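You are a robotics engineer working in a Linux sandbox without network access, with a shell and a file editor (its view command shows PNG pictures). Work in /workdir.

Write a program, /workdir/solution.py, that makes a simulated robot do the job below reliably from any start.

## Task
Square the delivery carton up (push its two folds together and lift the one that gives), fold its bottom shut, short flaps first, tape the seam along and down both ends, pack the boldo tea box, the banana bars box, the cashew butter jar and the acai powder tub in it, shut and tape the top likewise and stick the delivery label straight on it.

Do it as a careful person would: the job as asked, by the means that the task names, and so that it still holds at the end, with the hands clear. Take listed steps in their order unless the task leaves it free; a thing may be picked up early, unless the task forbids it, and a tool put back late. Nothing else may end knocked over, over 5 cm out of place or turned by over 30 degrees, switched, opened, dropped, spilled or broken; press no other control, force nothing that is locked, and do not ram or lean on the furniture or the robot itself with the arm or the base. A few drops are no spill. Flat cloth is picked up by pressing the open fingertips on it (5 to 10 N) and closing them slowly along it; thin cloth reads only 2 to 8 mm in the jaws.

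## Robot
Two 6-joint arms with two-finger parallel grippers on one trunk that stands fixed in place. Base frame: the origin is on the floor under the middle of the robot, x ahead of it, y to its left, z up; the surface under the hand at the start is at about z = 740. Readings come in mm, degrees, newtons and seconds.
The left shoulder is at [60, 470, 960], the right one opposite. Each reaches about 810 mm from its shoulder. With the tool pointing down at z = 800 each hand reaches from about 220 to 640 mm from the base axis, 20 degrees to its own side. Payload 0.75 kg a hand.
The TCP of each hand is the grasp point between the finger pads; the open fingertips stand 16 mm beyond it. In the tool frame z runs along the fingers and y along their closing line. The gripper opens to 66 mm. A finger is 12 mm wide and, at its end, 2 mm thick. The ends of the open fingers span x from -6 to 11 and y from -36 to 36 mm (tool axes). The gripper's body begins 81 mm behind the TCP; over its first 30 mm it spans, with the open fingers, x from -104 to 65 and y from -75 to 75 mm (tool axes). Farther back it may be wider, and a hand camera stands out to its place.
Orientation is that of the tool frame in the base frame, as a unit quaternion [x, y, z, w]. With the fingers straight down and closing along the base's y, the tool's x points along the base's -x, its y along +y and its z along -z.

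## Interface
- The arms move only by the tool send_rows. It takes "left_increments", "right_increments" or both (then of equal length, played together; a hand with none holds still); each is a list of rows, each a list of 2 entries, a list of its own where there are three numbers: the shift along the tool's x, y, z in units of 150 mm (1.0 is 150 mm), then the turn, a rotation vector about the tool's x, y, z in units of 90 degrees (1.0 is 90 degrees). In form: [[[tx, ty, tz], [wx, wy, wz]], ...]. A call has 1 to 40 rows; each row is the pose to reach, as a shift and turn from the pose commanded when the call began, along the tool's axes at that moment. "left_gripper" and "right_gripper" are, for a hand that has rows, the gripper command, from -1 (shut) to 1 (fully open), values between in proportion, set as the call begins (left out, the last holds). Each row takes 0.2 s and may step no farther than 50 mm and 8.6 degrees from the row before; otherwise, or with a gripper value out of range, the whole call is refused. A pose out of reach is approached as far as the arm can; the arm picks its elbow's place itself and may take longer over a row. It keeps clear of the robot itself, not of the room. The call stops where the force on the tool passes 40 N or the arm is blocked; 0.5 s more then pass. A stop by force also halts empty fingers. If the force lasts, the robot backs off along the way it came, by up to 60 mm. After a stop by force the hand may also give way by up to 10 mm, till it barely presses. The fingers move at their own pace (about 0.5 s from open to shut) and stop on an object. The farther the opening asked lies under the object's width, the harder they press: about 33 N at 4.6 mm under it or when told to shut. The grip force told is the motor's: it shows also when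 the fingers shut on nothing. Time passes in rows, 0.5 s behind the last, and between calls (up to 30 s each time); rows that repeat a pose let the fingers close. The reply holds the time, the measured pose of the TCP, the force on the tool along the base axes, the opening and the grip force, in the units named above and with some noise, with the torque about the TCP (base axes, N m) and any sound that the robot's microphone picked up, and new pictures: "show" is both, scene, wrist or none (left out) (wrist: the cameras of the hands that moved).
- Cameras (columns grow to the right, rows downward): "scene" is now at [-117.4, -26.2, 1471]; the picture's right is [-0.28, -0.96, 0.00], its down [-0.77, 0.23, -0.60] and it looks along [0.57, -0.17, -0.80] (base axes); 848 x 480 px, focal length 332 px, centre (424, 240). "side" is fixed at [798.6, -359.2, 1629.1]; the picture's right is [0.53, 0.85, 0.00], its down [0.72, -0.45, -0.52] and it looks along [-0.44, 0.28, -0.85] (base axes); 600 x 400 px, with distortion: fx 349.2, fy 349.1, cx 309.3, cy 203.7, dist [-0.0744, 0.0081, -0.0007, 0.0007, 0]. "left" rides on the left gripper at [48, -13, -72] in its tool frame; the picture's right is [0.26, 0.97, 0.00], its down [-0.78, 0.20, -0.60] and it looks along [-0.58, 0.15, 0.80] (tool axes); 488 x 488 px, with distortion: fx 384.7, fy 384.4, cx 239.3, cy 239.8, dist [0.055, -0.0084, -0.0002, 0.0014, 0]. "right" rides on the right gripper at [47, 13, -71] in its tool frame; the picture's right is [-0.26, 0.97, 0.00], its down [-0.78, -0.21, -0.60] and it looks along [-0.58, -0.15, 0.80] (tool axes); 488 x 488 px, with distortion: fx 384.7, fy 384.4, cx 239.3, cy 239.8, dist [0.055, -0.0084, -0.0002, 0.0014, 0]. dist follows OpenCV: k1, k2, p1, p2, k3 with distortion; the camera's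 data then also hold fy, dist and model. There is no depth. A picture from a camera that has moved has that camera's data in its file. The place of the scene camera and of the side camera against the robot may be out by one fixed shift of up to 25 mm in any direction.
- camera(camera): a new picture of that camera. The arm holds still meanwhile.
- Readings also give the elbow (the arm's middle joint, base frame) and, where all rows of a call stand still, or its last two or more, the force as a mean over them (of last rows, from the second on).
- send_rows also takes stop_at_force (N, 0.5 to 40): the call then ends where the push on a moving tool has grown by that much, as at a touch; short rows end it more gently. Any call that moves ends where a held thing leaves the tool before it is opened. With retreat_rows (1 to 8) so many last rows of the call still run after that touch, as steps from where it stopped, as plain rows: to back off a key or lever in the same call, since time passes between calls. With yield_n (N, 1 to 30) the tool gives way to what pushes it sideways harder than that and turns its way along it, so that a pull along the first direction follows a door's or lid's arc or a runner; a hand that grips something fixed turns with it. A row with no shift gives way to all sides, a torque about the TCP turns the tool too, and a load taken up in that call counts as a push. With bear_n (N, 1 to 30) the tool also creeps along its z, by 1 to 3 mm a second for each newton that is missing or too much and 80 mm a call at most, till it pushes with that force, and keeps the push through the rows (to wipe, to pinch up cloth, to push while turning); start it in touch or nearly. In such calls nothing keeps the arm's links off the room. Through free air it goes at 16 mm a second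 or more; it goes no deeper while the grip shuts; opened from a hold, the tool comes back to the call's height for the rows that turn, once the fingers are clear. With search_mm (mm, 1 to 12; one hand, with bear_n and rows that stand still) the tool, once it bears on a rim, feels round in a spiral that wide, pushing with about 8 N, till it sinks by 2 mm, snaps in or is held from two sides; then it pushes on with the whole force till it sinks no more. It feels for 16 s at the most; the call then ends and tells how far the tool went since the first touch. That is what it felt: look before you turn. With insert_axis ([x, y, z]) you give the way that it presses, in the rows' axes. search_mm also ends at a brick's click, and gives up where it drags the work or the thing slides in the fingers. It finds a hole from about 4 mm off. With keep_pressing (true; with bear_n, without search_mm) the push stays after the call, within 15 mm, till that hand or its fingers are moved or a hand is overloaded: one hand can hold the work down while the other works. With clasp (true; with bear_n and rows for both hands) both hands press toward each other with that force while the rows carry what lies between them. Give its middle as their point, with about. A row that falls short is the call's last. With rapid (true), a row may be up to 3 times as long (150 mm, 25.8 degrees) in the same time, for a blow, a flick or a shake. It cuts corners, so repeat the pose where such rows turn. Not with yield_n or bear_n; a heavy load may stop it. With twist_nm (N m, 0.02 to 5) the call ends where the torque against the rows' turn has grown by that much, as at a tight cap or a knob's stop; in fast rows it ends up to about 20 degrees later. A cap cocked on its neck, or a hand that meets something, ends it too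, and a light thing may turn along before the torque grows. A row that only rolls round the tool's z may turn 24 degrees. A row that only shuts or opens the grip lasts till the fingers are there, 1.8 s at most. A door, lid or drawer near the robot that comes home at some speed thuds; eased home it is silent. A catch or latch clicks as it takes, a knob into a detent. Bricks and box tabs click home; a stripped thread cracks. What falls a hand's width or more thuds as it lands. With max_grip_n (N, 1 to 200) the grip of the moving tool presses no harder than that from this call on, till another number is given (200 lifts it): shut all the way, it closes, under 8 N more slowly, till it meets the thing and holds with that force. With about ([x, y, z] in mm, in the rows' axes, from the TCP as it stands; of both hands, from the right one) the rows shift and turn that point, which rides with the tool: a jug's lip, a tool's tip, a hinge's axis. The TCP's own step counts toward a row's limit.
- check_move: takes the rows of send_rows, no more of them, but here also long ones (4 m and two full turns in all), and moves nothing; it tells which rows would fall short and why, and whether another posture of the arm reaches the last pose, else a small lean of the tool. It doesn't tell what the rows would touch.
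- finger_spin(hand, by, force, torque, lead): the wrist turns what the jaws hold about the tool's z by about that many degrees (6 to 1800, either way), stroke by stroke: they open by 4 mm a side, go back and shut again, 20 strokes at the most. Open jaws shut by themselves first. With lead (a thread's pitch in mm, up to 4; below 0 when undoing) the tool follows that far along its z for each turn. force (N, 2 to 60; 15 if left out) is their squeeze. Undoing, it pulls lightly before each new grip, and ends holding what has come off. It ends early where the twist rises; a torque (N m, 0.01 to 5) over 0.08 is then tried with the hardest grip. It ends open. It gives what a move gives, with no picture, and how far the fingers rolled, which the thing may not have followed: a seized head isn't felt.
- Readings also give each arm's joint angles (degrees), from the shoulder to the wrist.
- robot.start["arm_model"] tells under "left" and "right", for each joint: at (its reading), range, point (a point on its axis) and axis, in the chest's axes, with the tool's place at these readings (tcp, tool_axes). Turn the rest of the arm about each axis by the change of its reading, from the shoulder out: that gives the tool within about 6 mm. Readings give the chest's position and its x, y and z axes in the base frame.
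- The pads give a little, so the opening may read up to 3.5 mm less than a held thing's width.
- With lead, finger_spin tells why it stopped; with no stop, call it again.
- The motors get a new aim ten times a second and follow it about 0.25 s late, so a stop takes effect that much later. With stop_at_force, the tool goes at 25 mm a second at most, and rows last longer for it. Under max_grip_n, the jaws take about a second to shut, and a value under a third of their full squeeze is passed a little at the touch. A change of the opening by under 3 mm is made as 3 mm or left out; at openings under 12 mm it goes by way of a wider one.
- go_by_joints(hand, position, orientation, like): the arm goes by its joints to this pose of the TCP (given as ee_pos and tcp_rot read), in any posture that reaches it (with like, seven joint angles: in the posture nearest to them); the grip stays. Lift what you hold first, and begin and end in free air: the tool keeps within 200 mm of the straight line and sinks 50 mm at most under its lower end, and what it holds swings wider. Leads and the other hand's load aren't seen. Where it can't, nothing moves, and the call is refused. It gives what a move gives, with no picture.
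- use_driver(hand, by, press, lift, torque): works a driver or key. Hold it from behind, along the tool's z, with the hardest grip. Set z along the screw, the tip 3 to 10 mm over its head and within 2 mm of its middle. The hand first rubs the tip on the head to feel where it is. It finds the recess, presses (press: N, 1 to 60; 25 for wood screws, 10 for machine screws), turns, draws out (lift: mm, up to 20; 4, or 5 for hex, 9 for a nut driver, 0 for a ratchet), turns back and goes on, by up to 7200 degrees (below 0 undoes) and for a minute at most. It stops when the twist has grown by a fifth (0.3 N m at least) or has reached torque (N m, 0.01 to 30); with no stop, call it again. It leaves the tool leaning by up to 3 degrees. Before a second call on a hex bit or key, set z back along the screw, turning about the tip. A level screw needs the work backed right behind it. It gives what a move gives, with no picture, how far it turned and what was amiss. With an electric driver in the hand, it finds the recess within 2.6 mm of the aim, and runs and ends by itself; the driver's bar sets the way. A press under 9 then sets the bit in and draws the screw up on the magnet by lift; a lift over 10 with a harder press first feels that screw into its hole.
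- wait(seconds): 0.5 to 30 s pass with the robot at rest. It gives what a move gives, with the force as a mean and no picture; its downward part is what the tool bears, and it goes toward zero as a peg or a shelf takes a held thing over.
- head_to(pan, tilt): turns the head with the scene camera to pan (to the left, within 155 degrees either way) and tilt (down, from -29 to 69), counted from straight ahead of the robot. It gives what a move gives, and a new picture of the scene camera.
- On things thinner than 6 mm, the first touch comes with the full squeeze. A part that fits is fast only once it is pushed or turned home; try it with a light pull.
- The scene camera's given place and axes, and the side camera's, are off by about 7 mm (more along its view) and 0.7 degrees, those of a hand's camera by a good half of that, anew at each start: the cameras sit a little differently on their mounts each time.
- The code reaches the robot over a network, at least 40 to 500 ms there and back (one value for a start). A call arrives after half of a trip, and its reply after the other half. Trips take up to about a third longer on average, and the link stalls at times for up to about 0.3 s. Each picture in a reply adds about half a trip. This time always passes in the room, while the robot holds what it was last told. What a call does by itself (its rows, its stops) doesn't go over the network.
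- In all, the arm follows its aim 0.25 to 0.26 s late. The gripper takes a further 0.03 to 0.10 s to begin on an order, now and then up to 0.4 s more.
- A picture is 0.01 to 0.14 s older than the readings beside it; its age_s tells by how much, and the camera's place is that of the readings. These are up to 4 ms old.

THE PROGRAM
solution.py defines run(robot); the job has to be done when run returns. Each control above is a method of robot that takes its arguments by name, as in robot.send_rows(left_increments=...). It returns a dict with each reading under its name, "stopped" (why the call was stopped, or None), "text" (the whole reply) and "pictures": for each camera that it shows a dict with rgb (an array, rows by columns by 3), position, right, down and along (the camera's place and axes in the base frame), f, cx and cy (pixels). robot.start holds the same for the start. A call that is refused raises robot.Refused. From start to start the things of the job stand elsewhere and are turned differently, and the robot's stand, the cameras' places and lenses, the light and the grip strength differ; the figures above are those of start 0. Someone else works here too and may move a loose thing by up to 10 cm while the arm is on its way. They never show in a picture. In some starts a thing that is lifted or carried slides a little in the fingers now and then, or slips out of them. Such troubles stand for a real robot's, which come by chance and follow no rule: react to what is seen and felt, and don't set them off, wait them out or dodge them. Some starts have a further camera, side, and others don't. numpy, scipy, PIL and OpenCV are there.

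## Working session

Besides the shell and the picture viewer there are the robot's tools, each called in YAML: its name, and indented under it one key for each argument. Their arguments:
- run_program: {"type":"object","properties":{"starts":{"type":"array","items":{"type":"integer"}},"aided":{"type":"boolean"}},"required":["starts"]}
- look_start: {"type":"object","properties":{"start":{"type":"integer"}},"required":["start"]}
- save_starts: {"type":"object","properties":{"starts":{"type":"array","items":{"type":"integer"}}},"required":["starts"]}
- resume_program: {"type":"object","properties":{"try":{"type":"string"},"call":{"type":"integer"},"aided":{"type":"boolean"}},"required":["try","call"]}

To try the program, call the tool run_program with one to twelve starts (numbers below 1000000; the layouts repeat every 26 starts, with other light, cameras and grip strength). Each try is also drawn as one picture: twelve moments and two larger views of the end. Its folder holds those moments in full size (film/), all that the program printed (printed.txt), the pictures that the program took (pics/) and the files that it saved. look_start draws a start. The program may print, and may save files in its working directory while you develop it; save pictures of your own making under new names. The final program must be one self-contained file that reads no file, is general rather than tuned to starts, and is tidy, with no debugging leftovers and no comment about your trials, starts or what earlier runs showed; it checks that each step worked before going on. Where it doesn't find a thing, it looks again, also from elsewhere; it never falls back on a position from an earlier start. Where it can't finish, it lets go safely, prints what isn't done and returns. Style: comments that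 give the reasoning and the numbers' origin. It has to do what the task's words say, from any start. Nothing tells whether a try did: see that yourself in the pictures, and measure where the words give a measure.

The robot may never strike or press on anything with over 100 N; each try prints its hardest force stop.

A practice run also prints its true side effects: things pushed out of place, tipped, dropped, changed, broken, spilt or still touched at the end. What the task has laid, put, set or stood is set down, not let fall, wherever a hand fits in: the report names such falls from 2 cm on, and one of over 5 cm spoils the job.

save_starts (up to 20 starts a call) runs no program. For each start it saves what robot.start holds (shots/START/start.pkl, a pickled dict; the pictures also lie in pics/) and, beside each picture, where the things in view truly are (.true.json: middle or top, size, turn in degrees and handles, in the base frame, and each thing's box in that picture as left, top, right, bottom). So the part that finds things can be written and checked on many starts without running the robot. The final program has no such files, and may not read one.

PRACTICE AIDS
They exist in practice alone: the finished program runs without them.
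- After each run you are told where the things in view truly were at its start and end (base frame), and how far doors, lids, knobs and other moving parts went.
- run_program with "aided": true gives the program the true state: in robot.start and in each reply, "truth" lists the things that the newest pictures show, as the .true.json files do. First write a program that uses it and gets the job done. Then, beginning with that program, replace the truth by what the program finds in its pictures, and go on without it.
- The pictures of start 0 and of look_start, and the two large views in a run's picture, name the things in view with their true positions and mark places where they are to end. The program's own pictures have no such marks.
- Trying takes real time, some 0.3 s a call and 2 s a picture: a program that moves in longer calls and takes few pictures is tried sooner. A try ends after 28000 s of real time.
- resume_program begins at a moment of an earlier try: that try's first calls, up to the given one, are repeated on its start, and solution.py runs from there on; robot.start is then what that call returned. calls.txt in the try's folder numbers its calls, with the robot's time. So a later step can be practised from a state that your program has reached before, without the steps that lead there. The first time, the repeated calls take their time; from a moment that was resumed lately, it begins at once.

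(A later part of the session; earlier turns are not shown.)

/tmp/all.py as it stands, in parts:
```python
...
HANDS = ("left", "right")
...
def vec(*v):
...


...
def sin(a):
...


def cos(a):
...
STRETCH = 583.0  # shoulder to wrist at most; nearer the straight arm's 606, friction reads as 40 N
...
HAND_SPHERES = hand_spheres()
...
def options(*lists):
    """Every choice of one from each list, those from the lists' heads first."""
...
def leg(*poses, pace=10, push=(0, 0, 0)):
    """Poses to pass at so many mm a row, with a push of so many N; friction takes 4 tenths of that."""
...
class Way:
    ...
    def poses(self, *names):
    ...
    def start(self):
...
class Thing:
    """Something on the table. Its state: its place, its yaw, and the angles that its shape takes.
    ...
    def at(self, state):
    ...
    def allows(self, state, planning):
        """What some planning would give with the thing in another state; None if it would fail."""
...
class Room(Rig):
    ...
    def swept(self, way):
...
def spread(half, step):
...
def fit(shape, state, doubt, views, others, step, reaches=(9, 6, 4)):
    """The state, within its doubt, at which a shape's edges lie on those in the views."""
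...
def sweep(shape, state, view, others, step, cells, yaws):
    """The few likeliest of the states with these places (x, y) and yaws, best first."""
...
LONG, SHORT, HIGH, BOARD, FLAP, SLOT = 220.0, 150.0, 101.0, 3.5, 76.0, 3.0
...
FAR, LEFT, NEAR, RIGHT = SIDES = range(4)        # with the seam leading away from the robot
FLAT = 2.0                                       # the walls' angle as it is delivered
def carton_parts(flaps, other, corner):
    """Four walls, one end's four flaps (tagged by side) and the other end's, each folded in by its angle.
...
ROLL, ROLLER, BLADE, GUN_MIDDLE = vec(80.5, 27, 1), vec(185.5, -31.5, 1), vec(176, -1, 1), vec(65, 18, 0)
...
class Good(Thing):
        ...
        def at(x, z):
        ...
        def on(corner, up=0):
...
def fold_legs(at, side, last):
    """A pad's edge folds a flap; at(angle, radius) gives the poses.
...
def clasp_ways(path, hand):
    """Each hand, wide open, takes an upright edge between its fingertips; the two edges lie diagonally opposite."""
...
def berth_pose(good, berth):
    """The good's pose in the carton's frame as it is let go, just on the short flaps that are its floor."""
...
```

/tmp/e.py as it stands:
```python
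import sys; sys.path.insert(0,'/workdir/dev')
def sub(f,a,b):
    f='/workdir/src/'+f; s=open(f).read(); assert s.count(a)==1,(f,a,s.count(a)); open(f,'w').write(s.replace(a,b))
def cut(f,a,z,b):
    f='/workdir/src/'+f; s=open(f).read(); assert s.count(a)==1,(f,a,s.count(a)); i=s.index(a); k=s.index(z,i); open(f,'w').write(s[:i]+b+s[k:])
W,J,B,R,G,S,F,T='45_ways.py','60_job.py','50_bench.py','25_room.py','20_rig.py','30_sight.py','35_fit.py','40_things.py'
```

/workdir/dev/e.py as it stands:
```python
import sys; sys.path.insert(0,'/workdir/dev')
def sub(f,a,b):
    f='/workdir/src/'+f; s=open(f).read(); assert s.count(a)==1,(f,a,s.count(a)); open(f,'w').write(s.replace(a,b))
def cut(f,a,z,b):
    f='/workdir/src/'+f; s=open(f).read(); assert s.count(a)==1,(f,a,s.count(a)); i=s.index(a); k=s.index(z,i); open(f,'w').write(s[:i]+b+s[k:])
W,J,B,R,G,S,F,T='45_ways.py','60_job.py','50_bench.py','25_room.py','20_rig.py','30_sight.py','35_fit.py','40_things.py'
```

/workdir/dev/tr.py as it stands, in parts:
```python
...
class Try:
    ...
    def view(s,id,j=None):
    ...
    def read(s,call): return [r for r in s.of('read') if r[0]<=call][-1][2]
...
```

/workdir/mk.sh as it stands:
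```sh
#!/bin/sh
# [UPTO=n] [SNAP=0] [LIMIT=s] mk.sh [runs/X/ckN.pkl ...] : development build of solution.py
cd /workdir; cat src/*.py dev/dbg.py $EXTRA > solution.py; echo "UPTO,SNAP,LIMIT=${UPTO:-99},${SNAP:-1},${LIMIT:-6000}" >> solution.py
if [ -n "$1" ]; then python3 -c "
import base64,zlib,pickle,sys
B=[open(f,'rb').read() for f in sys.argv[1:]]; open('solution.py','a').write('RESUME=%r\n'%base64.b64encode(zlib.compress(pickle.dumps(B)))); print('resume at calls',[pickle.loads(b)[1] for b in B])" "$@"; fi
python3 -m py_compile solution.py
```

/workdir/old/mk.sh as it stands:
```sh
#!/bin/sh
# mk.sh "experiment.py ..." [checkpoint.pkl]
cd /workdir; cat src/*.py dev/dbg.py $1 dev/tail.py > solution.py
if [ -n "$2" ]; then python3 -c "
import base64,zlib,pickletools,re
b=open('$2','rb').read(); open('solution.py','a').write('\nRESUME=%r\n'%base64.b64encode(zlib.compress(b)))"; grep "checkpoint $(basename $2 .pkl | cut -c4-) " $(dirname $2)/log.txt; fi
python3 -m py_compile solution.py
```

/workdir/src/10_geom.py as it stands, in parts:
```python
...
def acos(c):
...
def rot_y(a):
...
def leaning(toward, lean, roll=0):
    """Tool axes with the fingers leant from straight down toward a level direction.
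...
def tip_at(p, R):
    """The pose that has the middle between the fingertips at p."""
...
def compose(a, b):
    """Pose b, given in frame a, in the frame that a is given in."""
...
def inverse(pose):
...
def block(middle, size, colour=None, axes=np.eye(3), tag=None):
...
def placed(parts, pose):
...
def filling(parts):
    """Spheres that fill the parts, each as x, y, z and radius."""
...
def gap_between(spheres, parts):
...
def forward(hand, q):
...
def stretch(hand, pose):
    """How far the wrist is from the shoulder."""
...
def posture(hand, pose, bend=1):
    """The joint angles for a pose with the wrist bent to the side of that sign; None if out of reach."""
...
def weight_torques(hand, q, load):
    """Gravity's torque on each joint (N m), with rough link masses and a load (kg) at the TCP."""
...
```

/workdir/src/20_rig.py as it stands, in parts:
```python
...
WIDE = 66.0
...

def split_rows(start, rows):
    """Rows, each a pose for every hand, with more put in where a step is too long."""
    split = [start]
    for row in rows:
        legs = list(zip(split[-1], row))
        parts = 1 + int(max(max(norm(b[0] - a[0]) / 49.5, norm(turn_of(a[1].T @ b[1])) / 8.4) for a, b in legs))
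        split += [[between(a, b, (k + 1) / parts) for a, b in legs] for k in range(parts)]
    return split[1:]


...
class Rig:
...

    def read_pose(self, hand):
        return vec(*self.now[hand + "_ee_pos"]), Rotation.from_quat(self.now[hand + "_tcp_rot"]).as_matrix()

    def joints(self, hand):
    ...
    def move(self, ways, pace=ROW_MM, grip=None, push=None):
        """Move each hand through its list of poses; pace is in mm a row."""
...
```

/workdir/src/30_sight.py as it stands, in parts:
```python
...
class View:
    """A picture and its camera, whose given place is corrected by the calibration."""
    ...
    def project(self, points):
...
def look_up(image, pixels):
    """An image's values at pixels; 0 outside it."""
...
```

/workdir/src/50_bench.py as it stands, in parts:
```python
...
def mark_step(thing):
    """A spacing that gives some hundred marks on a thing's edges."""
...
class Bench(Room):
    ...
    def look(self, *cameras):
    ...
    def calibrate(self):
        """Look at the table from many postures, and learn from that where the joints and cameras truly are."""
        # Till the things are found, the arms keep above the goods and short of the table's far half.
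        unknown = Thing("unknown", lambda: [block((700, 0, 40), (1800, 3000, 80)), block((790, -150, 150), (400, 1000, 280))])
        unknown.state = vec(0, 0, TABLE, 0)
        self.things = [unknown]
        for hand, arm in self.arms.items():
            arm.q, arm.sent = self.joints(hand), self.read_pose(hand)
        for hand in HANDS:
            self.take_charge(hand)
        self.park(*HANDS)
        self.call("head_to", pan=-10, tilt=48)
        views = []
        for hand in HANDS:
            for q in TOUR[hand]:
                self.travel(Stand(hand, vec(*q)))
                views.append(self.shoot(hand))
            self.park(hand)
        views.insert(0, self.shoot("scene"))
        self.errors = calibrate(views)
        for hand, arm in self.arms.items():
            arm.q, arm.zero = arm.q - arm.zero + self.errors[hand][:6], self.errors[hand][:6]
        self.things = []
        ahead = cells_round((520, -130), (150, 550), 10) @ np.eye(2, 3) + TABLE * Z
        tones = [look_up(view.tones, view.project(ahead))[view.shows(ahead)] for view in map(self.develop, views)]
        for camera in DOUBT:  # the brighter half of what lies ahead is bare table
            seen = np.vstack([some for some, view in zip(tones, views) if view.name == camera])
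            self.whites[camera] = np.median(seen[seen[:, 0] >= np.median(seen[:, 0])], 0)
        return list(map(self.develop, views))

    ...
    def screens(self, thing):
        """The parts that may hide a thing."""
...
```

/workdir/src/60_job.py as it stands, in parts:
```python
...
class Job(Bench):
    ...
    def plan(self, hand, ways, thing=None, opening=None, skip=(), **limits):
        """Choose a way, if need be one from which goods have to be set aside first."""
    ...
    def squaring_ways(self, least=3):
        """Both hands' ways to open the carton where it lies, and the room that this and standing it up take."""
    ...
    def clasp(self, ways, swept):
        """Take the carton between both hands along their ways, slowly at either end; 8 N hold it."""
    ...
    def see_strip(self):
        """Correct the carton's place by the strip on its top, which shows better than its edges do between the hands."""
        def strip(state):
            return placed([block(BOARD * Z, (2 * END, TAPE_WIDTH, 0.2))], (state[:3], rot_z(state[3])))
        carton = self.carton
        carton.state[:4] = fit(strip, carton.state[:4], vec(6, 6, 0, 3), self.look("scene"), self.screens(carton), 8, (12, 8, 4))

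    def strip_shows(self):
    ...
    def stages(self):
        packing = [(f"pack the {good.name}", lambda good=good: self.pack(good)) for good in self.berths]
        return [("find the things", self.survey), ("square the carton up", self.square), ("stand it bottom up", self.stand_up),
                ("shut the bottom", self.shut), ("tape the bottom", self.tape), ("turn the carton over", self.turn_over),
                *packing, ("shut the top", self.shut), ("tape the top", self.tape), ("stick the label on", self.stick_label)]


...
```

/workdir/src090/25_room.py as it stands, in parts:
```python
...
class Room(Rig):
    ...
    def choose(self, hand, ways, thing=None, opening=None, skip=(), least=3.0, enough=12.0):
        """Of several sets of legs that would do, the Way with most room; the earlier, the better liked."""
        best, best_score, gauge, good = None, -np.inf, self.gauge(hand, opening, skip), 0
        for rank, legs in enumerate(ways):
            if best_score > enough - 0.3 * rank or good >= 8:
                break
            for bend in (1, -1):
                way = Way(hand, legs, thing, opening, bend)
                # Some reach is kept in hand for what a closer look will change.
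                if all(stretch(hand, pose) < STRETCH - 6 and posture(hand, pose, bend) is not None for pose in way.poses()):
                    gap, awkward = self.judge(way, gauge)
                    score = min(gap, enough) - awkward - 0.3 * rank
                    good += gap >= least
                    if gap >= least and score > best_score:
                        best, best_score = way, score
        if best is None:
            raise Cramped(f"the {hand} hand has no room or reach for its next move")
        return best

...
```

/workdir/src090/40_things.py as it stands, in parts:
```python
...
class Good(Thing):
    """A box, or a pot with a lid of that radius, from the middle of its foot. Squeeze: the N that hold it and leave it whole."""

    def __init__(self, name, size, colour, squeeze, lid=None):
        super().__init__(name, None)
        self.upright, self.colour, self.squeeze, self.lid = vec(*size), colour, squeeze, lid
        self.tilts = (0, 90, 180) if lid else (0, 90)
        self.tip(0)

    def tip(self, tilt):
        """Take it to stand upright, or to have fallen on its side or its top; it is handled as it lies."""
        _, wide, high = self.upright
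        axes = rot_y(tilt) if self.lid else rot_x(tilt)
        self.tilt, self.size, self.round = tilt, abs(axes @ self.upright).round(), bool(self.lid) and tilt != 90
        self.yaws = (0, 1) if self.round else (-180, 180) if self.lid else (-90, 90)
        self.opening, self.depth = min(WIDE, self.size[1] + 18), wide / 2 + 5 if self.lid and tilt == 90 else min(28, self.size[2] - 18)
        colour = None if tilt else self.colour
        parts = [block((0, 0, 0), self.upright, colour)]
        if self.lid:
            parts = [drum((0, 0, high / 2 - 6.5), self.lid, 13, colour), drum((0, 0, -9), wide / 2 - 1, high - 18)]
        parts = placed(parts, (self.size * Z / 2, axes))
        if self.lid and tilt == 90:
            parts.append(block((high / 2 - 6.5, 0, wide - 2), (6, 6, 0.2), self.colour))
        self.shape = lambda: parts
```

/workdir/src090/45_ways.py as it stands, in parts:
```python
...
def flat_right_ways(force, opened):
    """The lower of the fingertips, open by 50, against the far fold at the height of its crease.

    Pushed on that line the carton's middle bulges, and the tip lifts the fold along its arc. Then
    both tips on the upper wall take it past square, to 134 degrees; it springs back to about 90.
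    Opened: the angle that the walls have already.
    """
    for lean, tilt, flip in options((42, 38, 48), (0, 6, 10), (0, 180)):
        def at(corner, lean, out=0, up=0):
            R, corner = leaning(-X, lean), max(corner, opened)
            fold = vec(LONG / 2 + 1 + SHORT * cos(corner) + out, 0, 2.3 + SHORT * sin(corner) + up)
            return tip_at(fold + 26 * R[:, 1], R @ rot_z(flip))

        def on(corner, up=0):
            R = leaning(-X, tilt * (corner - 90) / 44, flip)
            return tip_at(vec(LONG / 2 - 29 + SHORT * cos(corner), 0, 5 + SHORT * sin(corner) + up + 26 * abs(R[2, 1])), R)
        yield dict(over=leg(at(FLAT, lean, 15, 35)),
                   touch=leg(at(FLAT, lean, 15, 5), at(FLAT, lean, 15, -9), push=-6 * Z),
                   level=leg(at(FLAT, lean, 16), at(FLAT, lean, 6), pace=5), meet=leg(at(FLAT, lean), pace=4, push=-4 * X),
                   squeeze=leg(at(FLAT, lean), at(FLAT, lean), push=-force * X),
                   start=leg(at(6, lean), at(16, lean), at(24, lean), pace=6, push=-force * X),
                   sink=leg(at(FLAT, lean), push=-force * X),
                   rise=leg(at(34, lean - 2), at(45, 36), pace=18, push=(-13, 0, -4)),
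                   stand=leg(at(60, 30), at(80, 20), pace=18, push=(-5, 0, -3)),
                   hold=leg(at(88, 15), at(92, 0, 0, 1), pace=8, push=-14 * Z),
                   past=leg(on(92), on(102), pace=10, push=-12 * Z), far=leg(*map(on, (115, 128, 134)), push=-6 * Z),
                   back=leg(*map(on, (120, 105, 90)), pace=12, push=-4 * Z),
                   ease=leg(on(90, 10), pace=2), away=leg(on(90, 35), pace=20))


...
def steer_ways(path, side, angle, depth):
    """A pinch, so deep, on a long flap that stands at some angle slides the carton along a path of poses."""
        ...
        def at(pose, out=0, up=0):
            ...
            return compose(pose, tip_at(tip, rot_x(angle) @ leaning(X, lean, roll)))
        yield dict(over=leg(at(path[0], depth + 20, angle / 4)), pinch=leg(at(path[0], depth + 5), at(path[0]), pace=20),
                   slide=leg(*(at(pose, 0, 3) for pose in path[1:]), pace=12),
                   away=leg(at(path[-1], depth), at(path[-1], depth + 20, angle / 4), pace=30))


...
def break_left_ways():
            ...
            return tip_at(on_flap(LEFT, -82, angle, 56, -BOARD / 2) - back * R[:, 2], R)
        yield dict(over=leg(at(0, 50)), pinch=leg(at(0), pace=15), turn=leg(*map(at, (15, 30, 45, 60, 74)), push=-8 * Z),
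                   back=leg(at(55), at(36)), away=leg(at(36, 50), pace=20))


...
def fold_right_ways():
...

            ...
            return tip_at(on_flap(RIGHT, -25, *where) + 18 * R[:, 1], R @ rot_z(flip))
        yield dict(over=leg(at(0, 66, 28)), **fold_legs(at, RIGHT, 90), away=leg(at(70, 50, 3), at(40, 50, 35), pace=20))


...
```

```bash
cd /workdir && python3 - <<'E'
N={
('25_room',25):'''    inhand = HAND_SPHERES[:, :3] + HAND_SPHERES[:, 4:] * Y * opening / 2
    return np.vstack([np.c_[p + inhand @ R.T, HAND_SPHERES[:, 3]],''',
('25_room',156):'''        lean, shoulder = acos(abs(forward(hand, q)[1][2, 2])), weight_torques(hand, q, load)[1]
        return vec(q[2] - 62, (lean - 62) / 4, 5 * (10 - shoulder))''',
('25_room',184):'''                if all(stretch(hand, pose) < STRETCH - 6 and posture(hand, pose, bend) is not None
                       for pose in way.poses()):''',
('30_sight',104):'''        tones = look_up(self.tones, self.project(points)) - self.white
        off = (tones - colour) / (vec(0.3, 0.1, 0.06) + abs(colour) / 4)''',
('35_fit',135):'''    lines = (m + spread(h, step) for m, h in zip(middle, np.broadcast_to(half, 2)))
    return np.stack(np.meshgrid(*lines), -1).reshape(-1, 2)''',
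('40_things',88):'''    """A box, or a pot with a lid of that radius, from the middle of its foot.

    squeeze: the N that hold it and leave it whole.
    """''',
('40_things',102):'''        self.opening, self.depth = min(WIDE, self.size[1] + 18), min(28, self.size[2] - 18)''',
('45_ways',57):'''            wall = vec(LONG / 2 - 29 + SHORT * cos(corner), 0, 5 + SHORT * sin(corner))
            return tip_at(wall + (up + 26 * abs(R[2, 1])) * Z, R)''',
('45_ways',60):'''                   level=leg(at(FLAT, lean, 16), at(FLAT, lean, 6), pace=5),
                   meet=leg(at(FLAT, lean), pace=4, push=-4 * X),''',
('45_ways',107):'''        yield dict(over=leg(at(path[0], depth + 20, angle / 4)),
                   pinch=leg(at(path[0], depth + 5), at(path[0]), pace=20),''',
('45_ways',163):'''    """A fresh crease takes 0.4 N m. A push that hard would shove the carton; a pinch on the flap just turns it."""''',
('45_ways',168):'''        yield dict(over=leg(at(0, 50)), pinch=leg(at(0), pace=15),
                   turn=leg(*map(at, (15, 30, 45, 60, 74)), push=-8 * Z),''',
('45_ways',192):'''        yield dict(over=leg(at(0, 66, 28)), **fold_legs(at, RIGHT, 90),
                   away=leg(at(70, 50, 3), at(40, 50, 35), pace=20))''',
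('45_ways',275):'''            # The wrist gives 7.5 degrees a N m. Past what the squeeze holds, the jaws are pried and give 26 more.''',
('45_ways',278):'''            roller = vec(along, -along / 32, BOARD + up)
            poses.append(compose((roller - axes @ ROLLER, rot_y(twist) @ axes), inverse(grip)))''',
('45_ways',307):'''    turning = [(t, top) for t in np.linspace(0.1, 1, 7)]
    steps = [(0, start[2]), (0, start[2] + 25), *turning, (1, end[2] + 25), (1, end[2])]''',
('45_ways',389):'''    grasp = tip_at(vec(berth.ahead, 0, good.size[2] - berth.depth), leaning(X, berth.lean, -90))
    end = compose(berth_pose(good, berth), grasp)''',
('50_bench',23):'''        joints, openings = ({hand: read(hand) for hand in HANDS} for read in (self.read_joints, self.opening))
        return View(camera, picture, joints, openings)''',
('50_bench',38):'''        unknown = Thing("unknown", lambda: [block((700, 0, 40), (1800, 3000, 80)),
                                            block((790, -150, 150), (400, 1000, 280))])''',
('50_bench',75):'''        """Correct a thing's state from the best of some guesses; tells how well it shows there, 0 if not.

        rise: the doubt of its height.
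        """''',
('50_bench',89):'''        """Seek a thing in a view at some places, else all over the table; more views help to fit it."""''',
('50_bench',101):'''        others, step = self.screens(thing), 2 * mark_step(thing)
        guesses = [sweep(thing.at, np.r_[thing.state[:4], angles], view, others, step, cells, yaws)''',
('50_bench',106):'''        """Seek a good upright anywhere, and toppled where its colour shows nearby; that has to match twice as well."""''',
('50_bench',126):'''        """Its far edge and its ends give its place; at its near edge the picture darkens most toward the robot."""''',
('50_bench',165):'''        p, R = pose_in(self.robot.start, hand)''',
('60_job',94):'''        """One hand sets a good down where the other can take it, best so that a slip leaves it on the table."""''',
('60_job',122):'''            moves = (aside, "left"), (aside, "right"), (across, "right")
            if not any(move(good, hand) for move, hand in moves for good in goods):''',
('60_job',154):'''        """Pull the flat carton toward where both hands reach its folds; not far, as its turning is hard to foresee."""''',
('60_job',159):'''        places = options((-160, -135, -190, -110, -215, -85), (-90, -83, -97, -76, -104), (0, -20, 20, -35))
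        for y, yaw, ahead in places:''',
('60_job',162):'''            there = (gap_between(filling(carton.at(goal)), fixed) > 10
                     and carton.allows(goal, lambda: self.squaring_ways(9)))''',
('60_job',266):'''        carried = [filling(placed(carton_parts((0,) * 4, 0, 90), pose)) for pose in path]
        return goal, way, np.vstack([self.swept(way), *carried])''',
('60_job',305):'''            pace = 25 if 1 < k < len(pairs) - 1 else 7
            self.move(dict(left=[left], right=[right]), pace, push=dict(left=push, right=-push))''',
('60_job',335):'''                ways = [self.plan(hand, clasp_ways(path, hand), None, WIDE, (carton, *HANDS)) for hand in HANDS]
                self.clasp(ways, swept)''',
('60_job',346):'''        """Fold both short flaps, and the left long one till it keeps them down; gives the way that holds them."""''',
('60_job',375):'''        """Fold the upper flaps in, the short ones first. The long ones spring half open, but keep those down."""''',
('60_job',513):'''        """Correct the carton's place by the strip on its top, which shows best between the hands."""''',
('60_job',517):'''        carton.state[:4] = fit(strip, carton.state[:4], vec(6, 6, 0, 3), self.look("scene"),
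                               self.screens(carton), 8, (12, 8, 4))''',
('60_job',520):'''        """Whether the seam and 42 mm of the near wall are redder than the card beside them; tape adds 0.45 or more."""''',
('60_job',524):'''        left, on, right = (look_up(view.tones, view.project(p + (line + y * Y) @ R.T))[:, 1] for y in (54, 0, -54))''',
('60_job',640):'''        """The left hand lays the label on. The right one holds it while those fingers peel off, and presses it on."""''',
('60_job',689):'''        return [("find the things", self.survey), ("square the carton up", self.square),''',
('60_job',690):'''                ("stand it bottom up", self.stand_up), ("shut the bottom", self.shut), ("tape the bottom", self.tape),
                ("turn the carton over", self.turn_over), *packing,''',
('60_job',691):'''                ("shut the top", self.shut), ("tape the top", self.tape), ("stick the label on", self.stick_label)]''',
}
for f in {k[0] for k in N}:
    L=open(f'src/{f}.py').read().split('\n')
    for (g,n),t in N.items():
        if g==f: assert len(L[n-1])>120; L[n-1]=t
    open(f'src/{f}.py','w').write('\n'.join(L))
import sys; sys.path.insert(0,'dev')
from e import *
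sub(G,'''    def read_pose(self, hand):
        return vec(*self.now[hand + "_ee_pos"]), Rotation.from_quat(self.now[hand + "_tcp_rot"]).as_matrix()
''','''    def read_pose(self, hand):
        return pose_in(self.now, hand)
''')
sub(G,'''def split_rows(''','''def pose_in(reply, hand):
    return vec(*reply[hand + "_ee_pos"]), Rotation.from_quat(reply[hand + "_tcp_rot"]).as_matrix()


def split_rows(''')
sub(T,'''        if self.lid and tilt == 90:
''','''        if self.lid and tilt == 90:  # its lid's rim shows the colour, and the fingertips go below its axis
            self.depth = wide / 2 + 5
''')
E
awk 'length>120{print FILENAME":"FNR": "$0}' src/*.py; cat src/*.py | grep -n -B3 "^# ------" | grep -v "^--" | cut -c1-80; ./mk.sh; REC=1 ./dry.py 0 7 16 22
```

```text
181-    return (gaps_to(spheres[:, :3], parts) - spheres[:, 3]).min()
182-
183-
184:# ---------------------------------------------------------------- kinematic
249-    return torques
250-
251-
252:# -------------------------------------------------------------------- motio
457-            self.play({hand: [self.arms[hand].q] for hand in off})
458-
459-
460:# ------------------------------------------------------------- keeping clea
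746-            self.travel(*stands)
747-
748-
749:# --------------------------------------------------------------- calibratio
913-    return errors_of(x)
914-
915-
916:# ------------------------------------------------- finding shapes in pictur
1051-    return np.stack(np.meshgrid(*lines), -1).reshape(-1, 2)
1052-
1053-
1054:# ---------------------------------------------------------------- the thin
1167-        self.shape = lambda: parts
1168-
1169-
1170:# ---------------------------------------------------------- the hands' way
1604-        yield dict(legs, away=leg(at(dabs[-1], 40), pace=20))
1605-
1606-
1607:# -------------------------------------------------------- seeing and handl
1862-                self.take_charge(hand)
1863-
1864-
1865:# ------------------------------------------------------------------- the j
0: == 12 stick the label on #338 t803 real 31 shifts 5 exc 0 | END #367 t862 real 32
7: == 12 stick the label on #379 t879 real 30 shifts 7 exc 2 | END #421 t972 real 33
16: == 12 stick the label on #343 t806 real 51 shifts 5 exc 0 | END #372 t865 real 52
22: == 12 stick the label on #370 t856 real 31 shifts 6 exc 0 | END #399 t914 real 32
```

```bash
cd /workdir && cat src/*.py > solution.py && python3 -m py_compile solution.py && cp solution.py final_091.py; grep -n "truth\|open(" solution.py
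```

```text
2079:    def break_open(self, left, right):
2115:            self.break_open(left, right)
```

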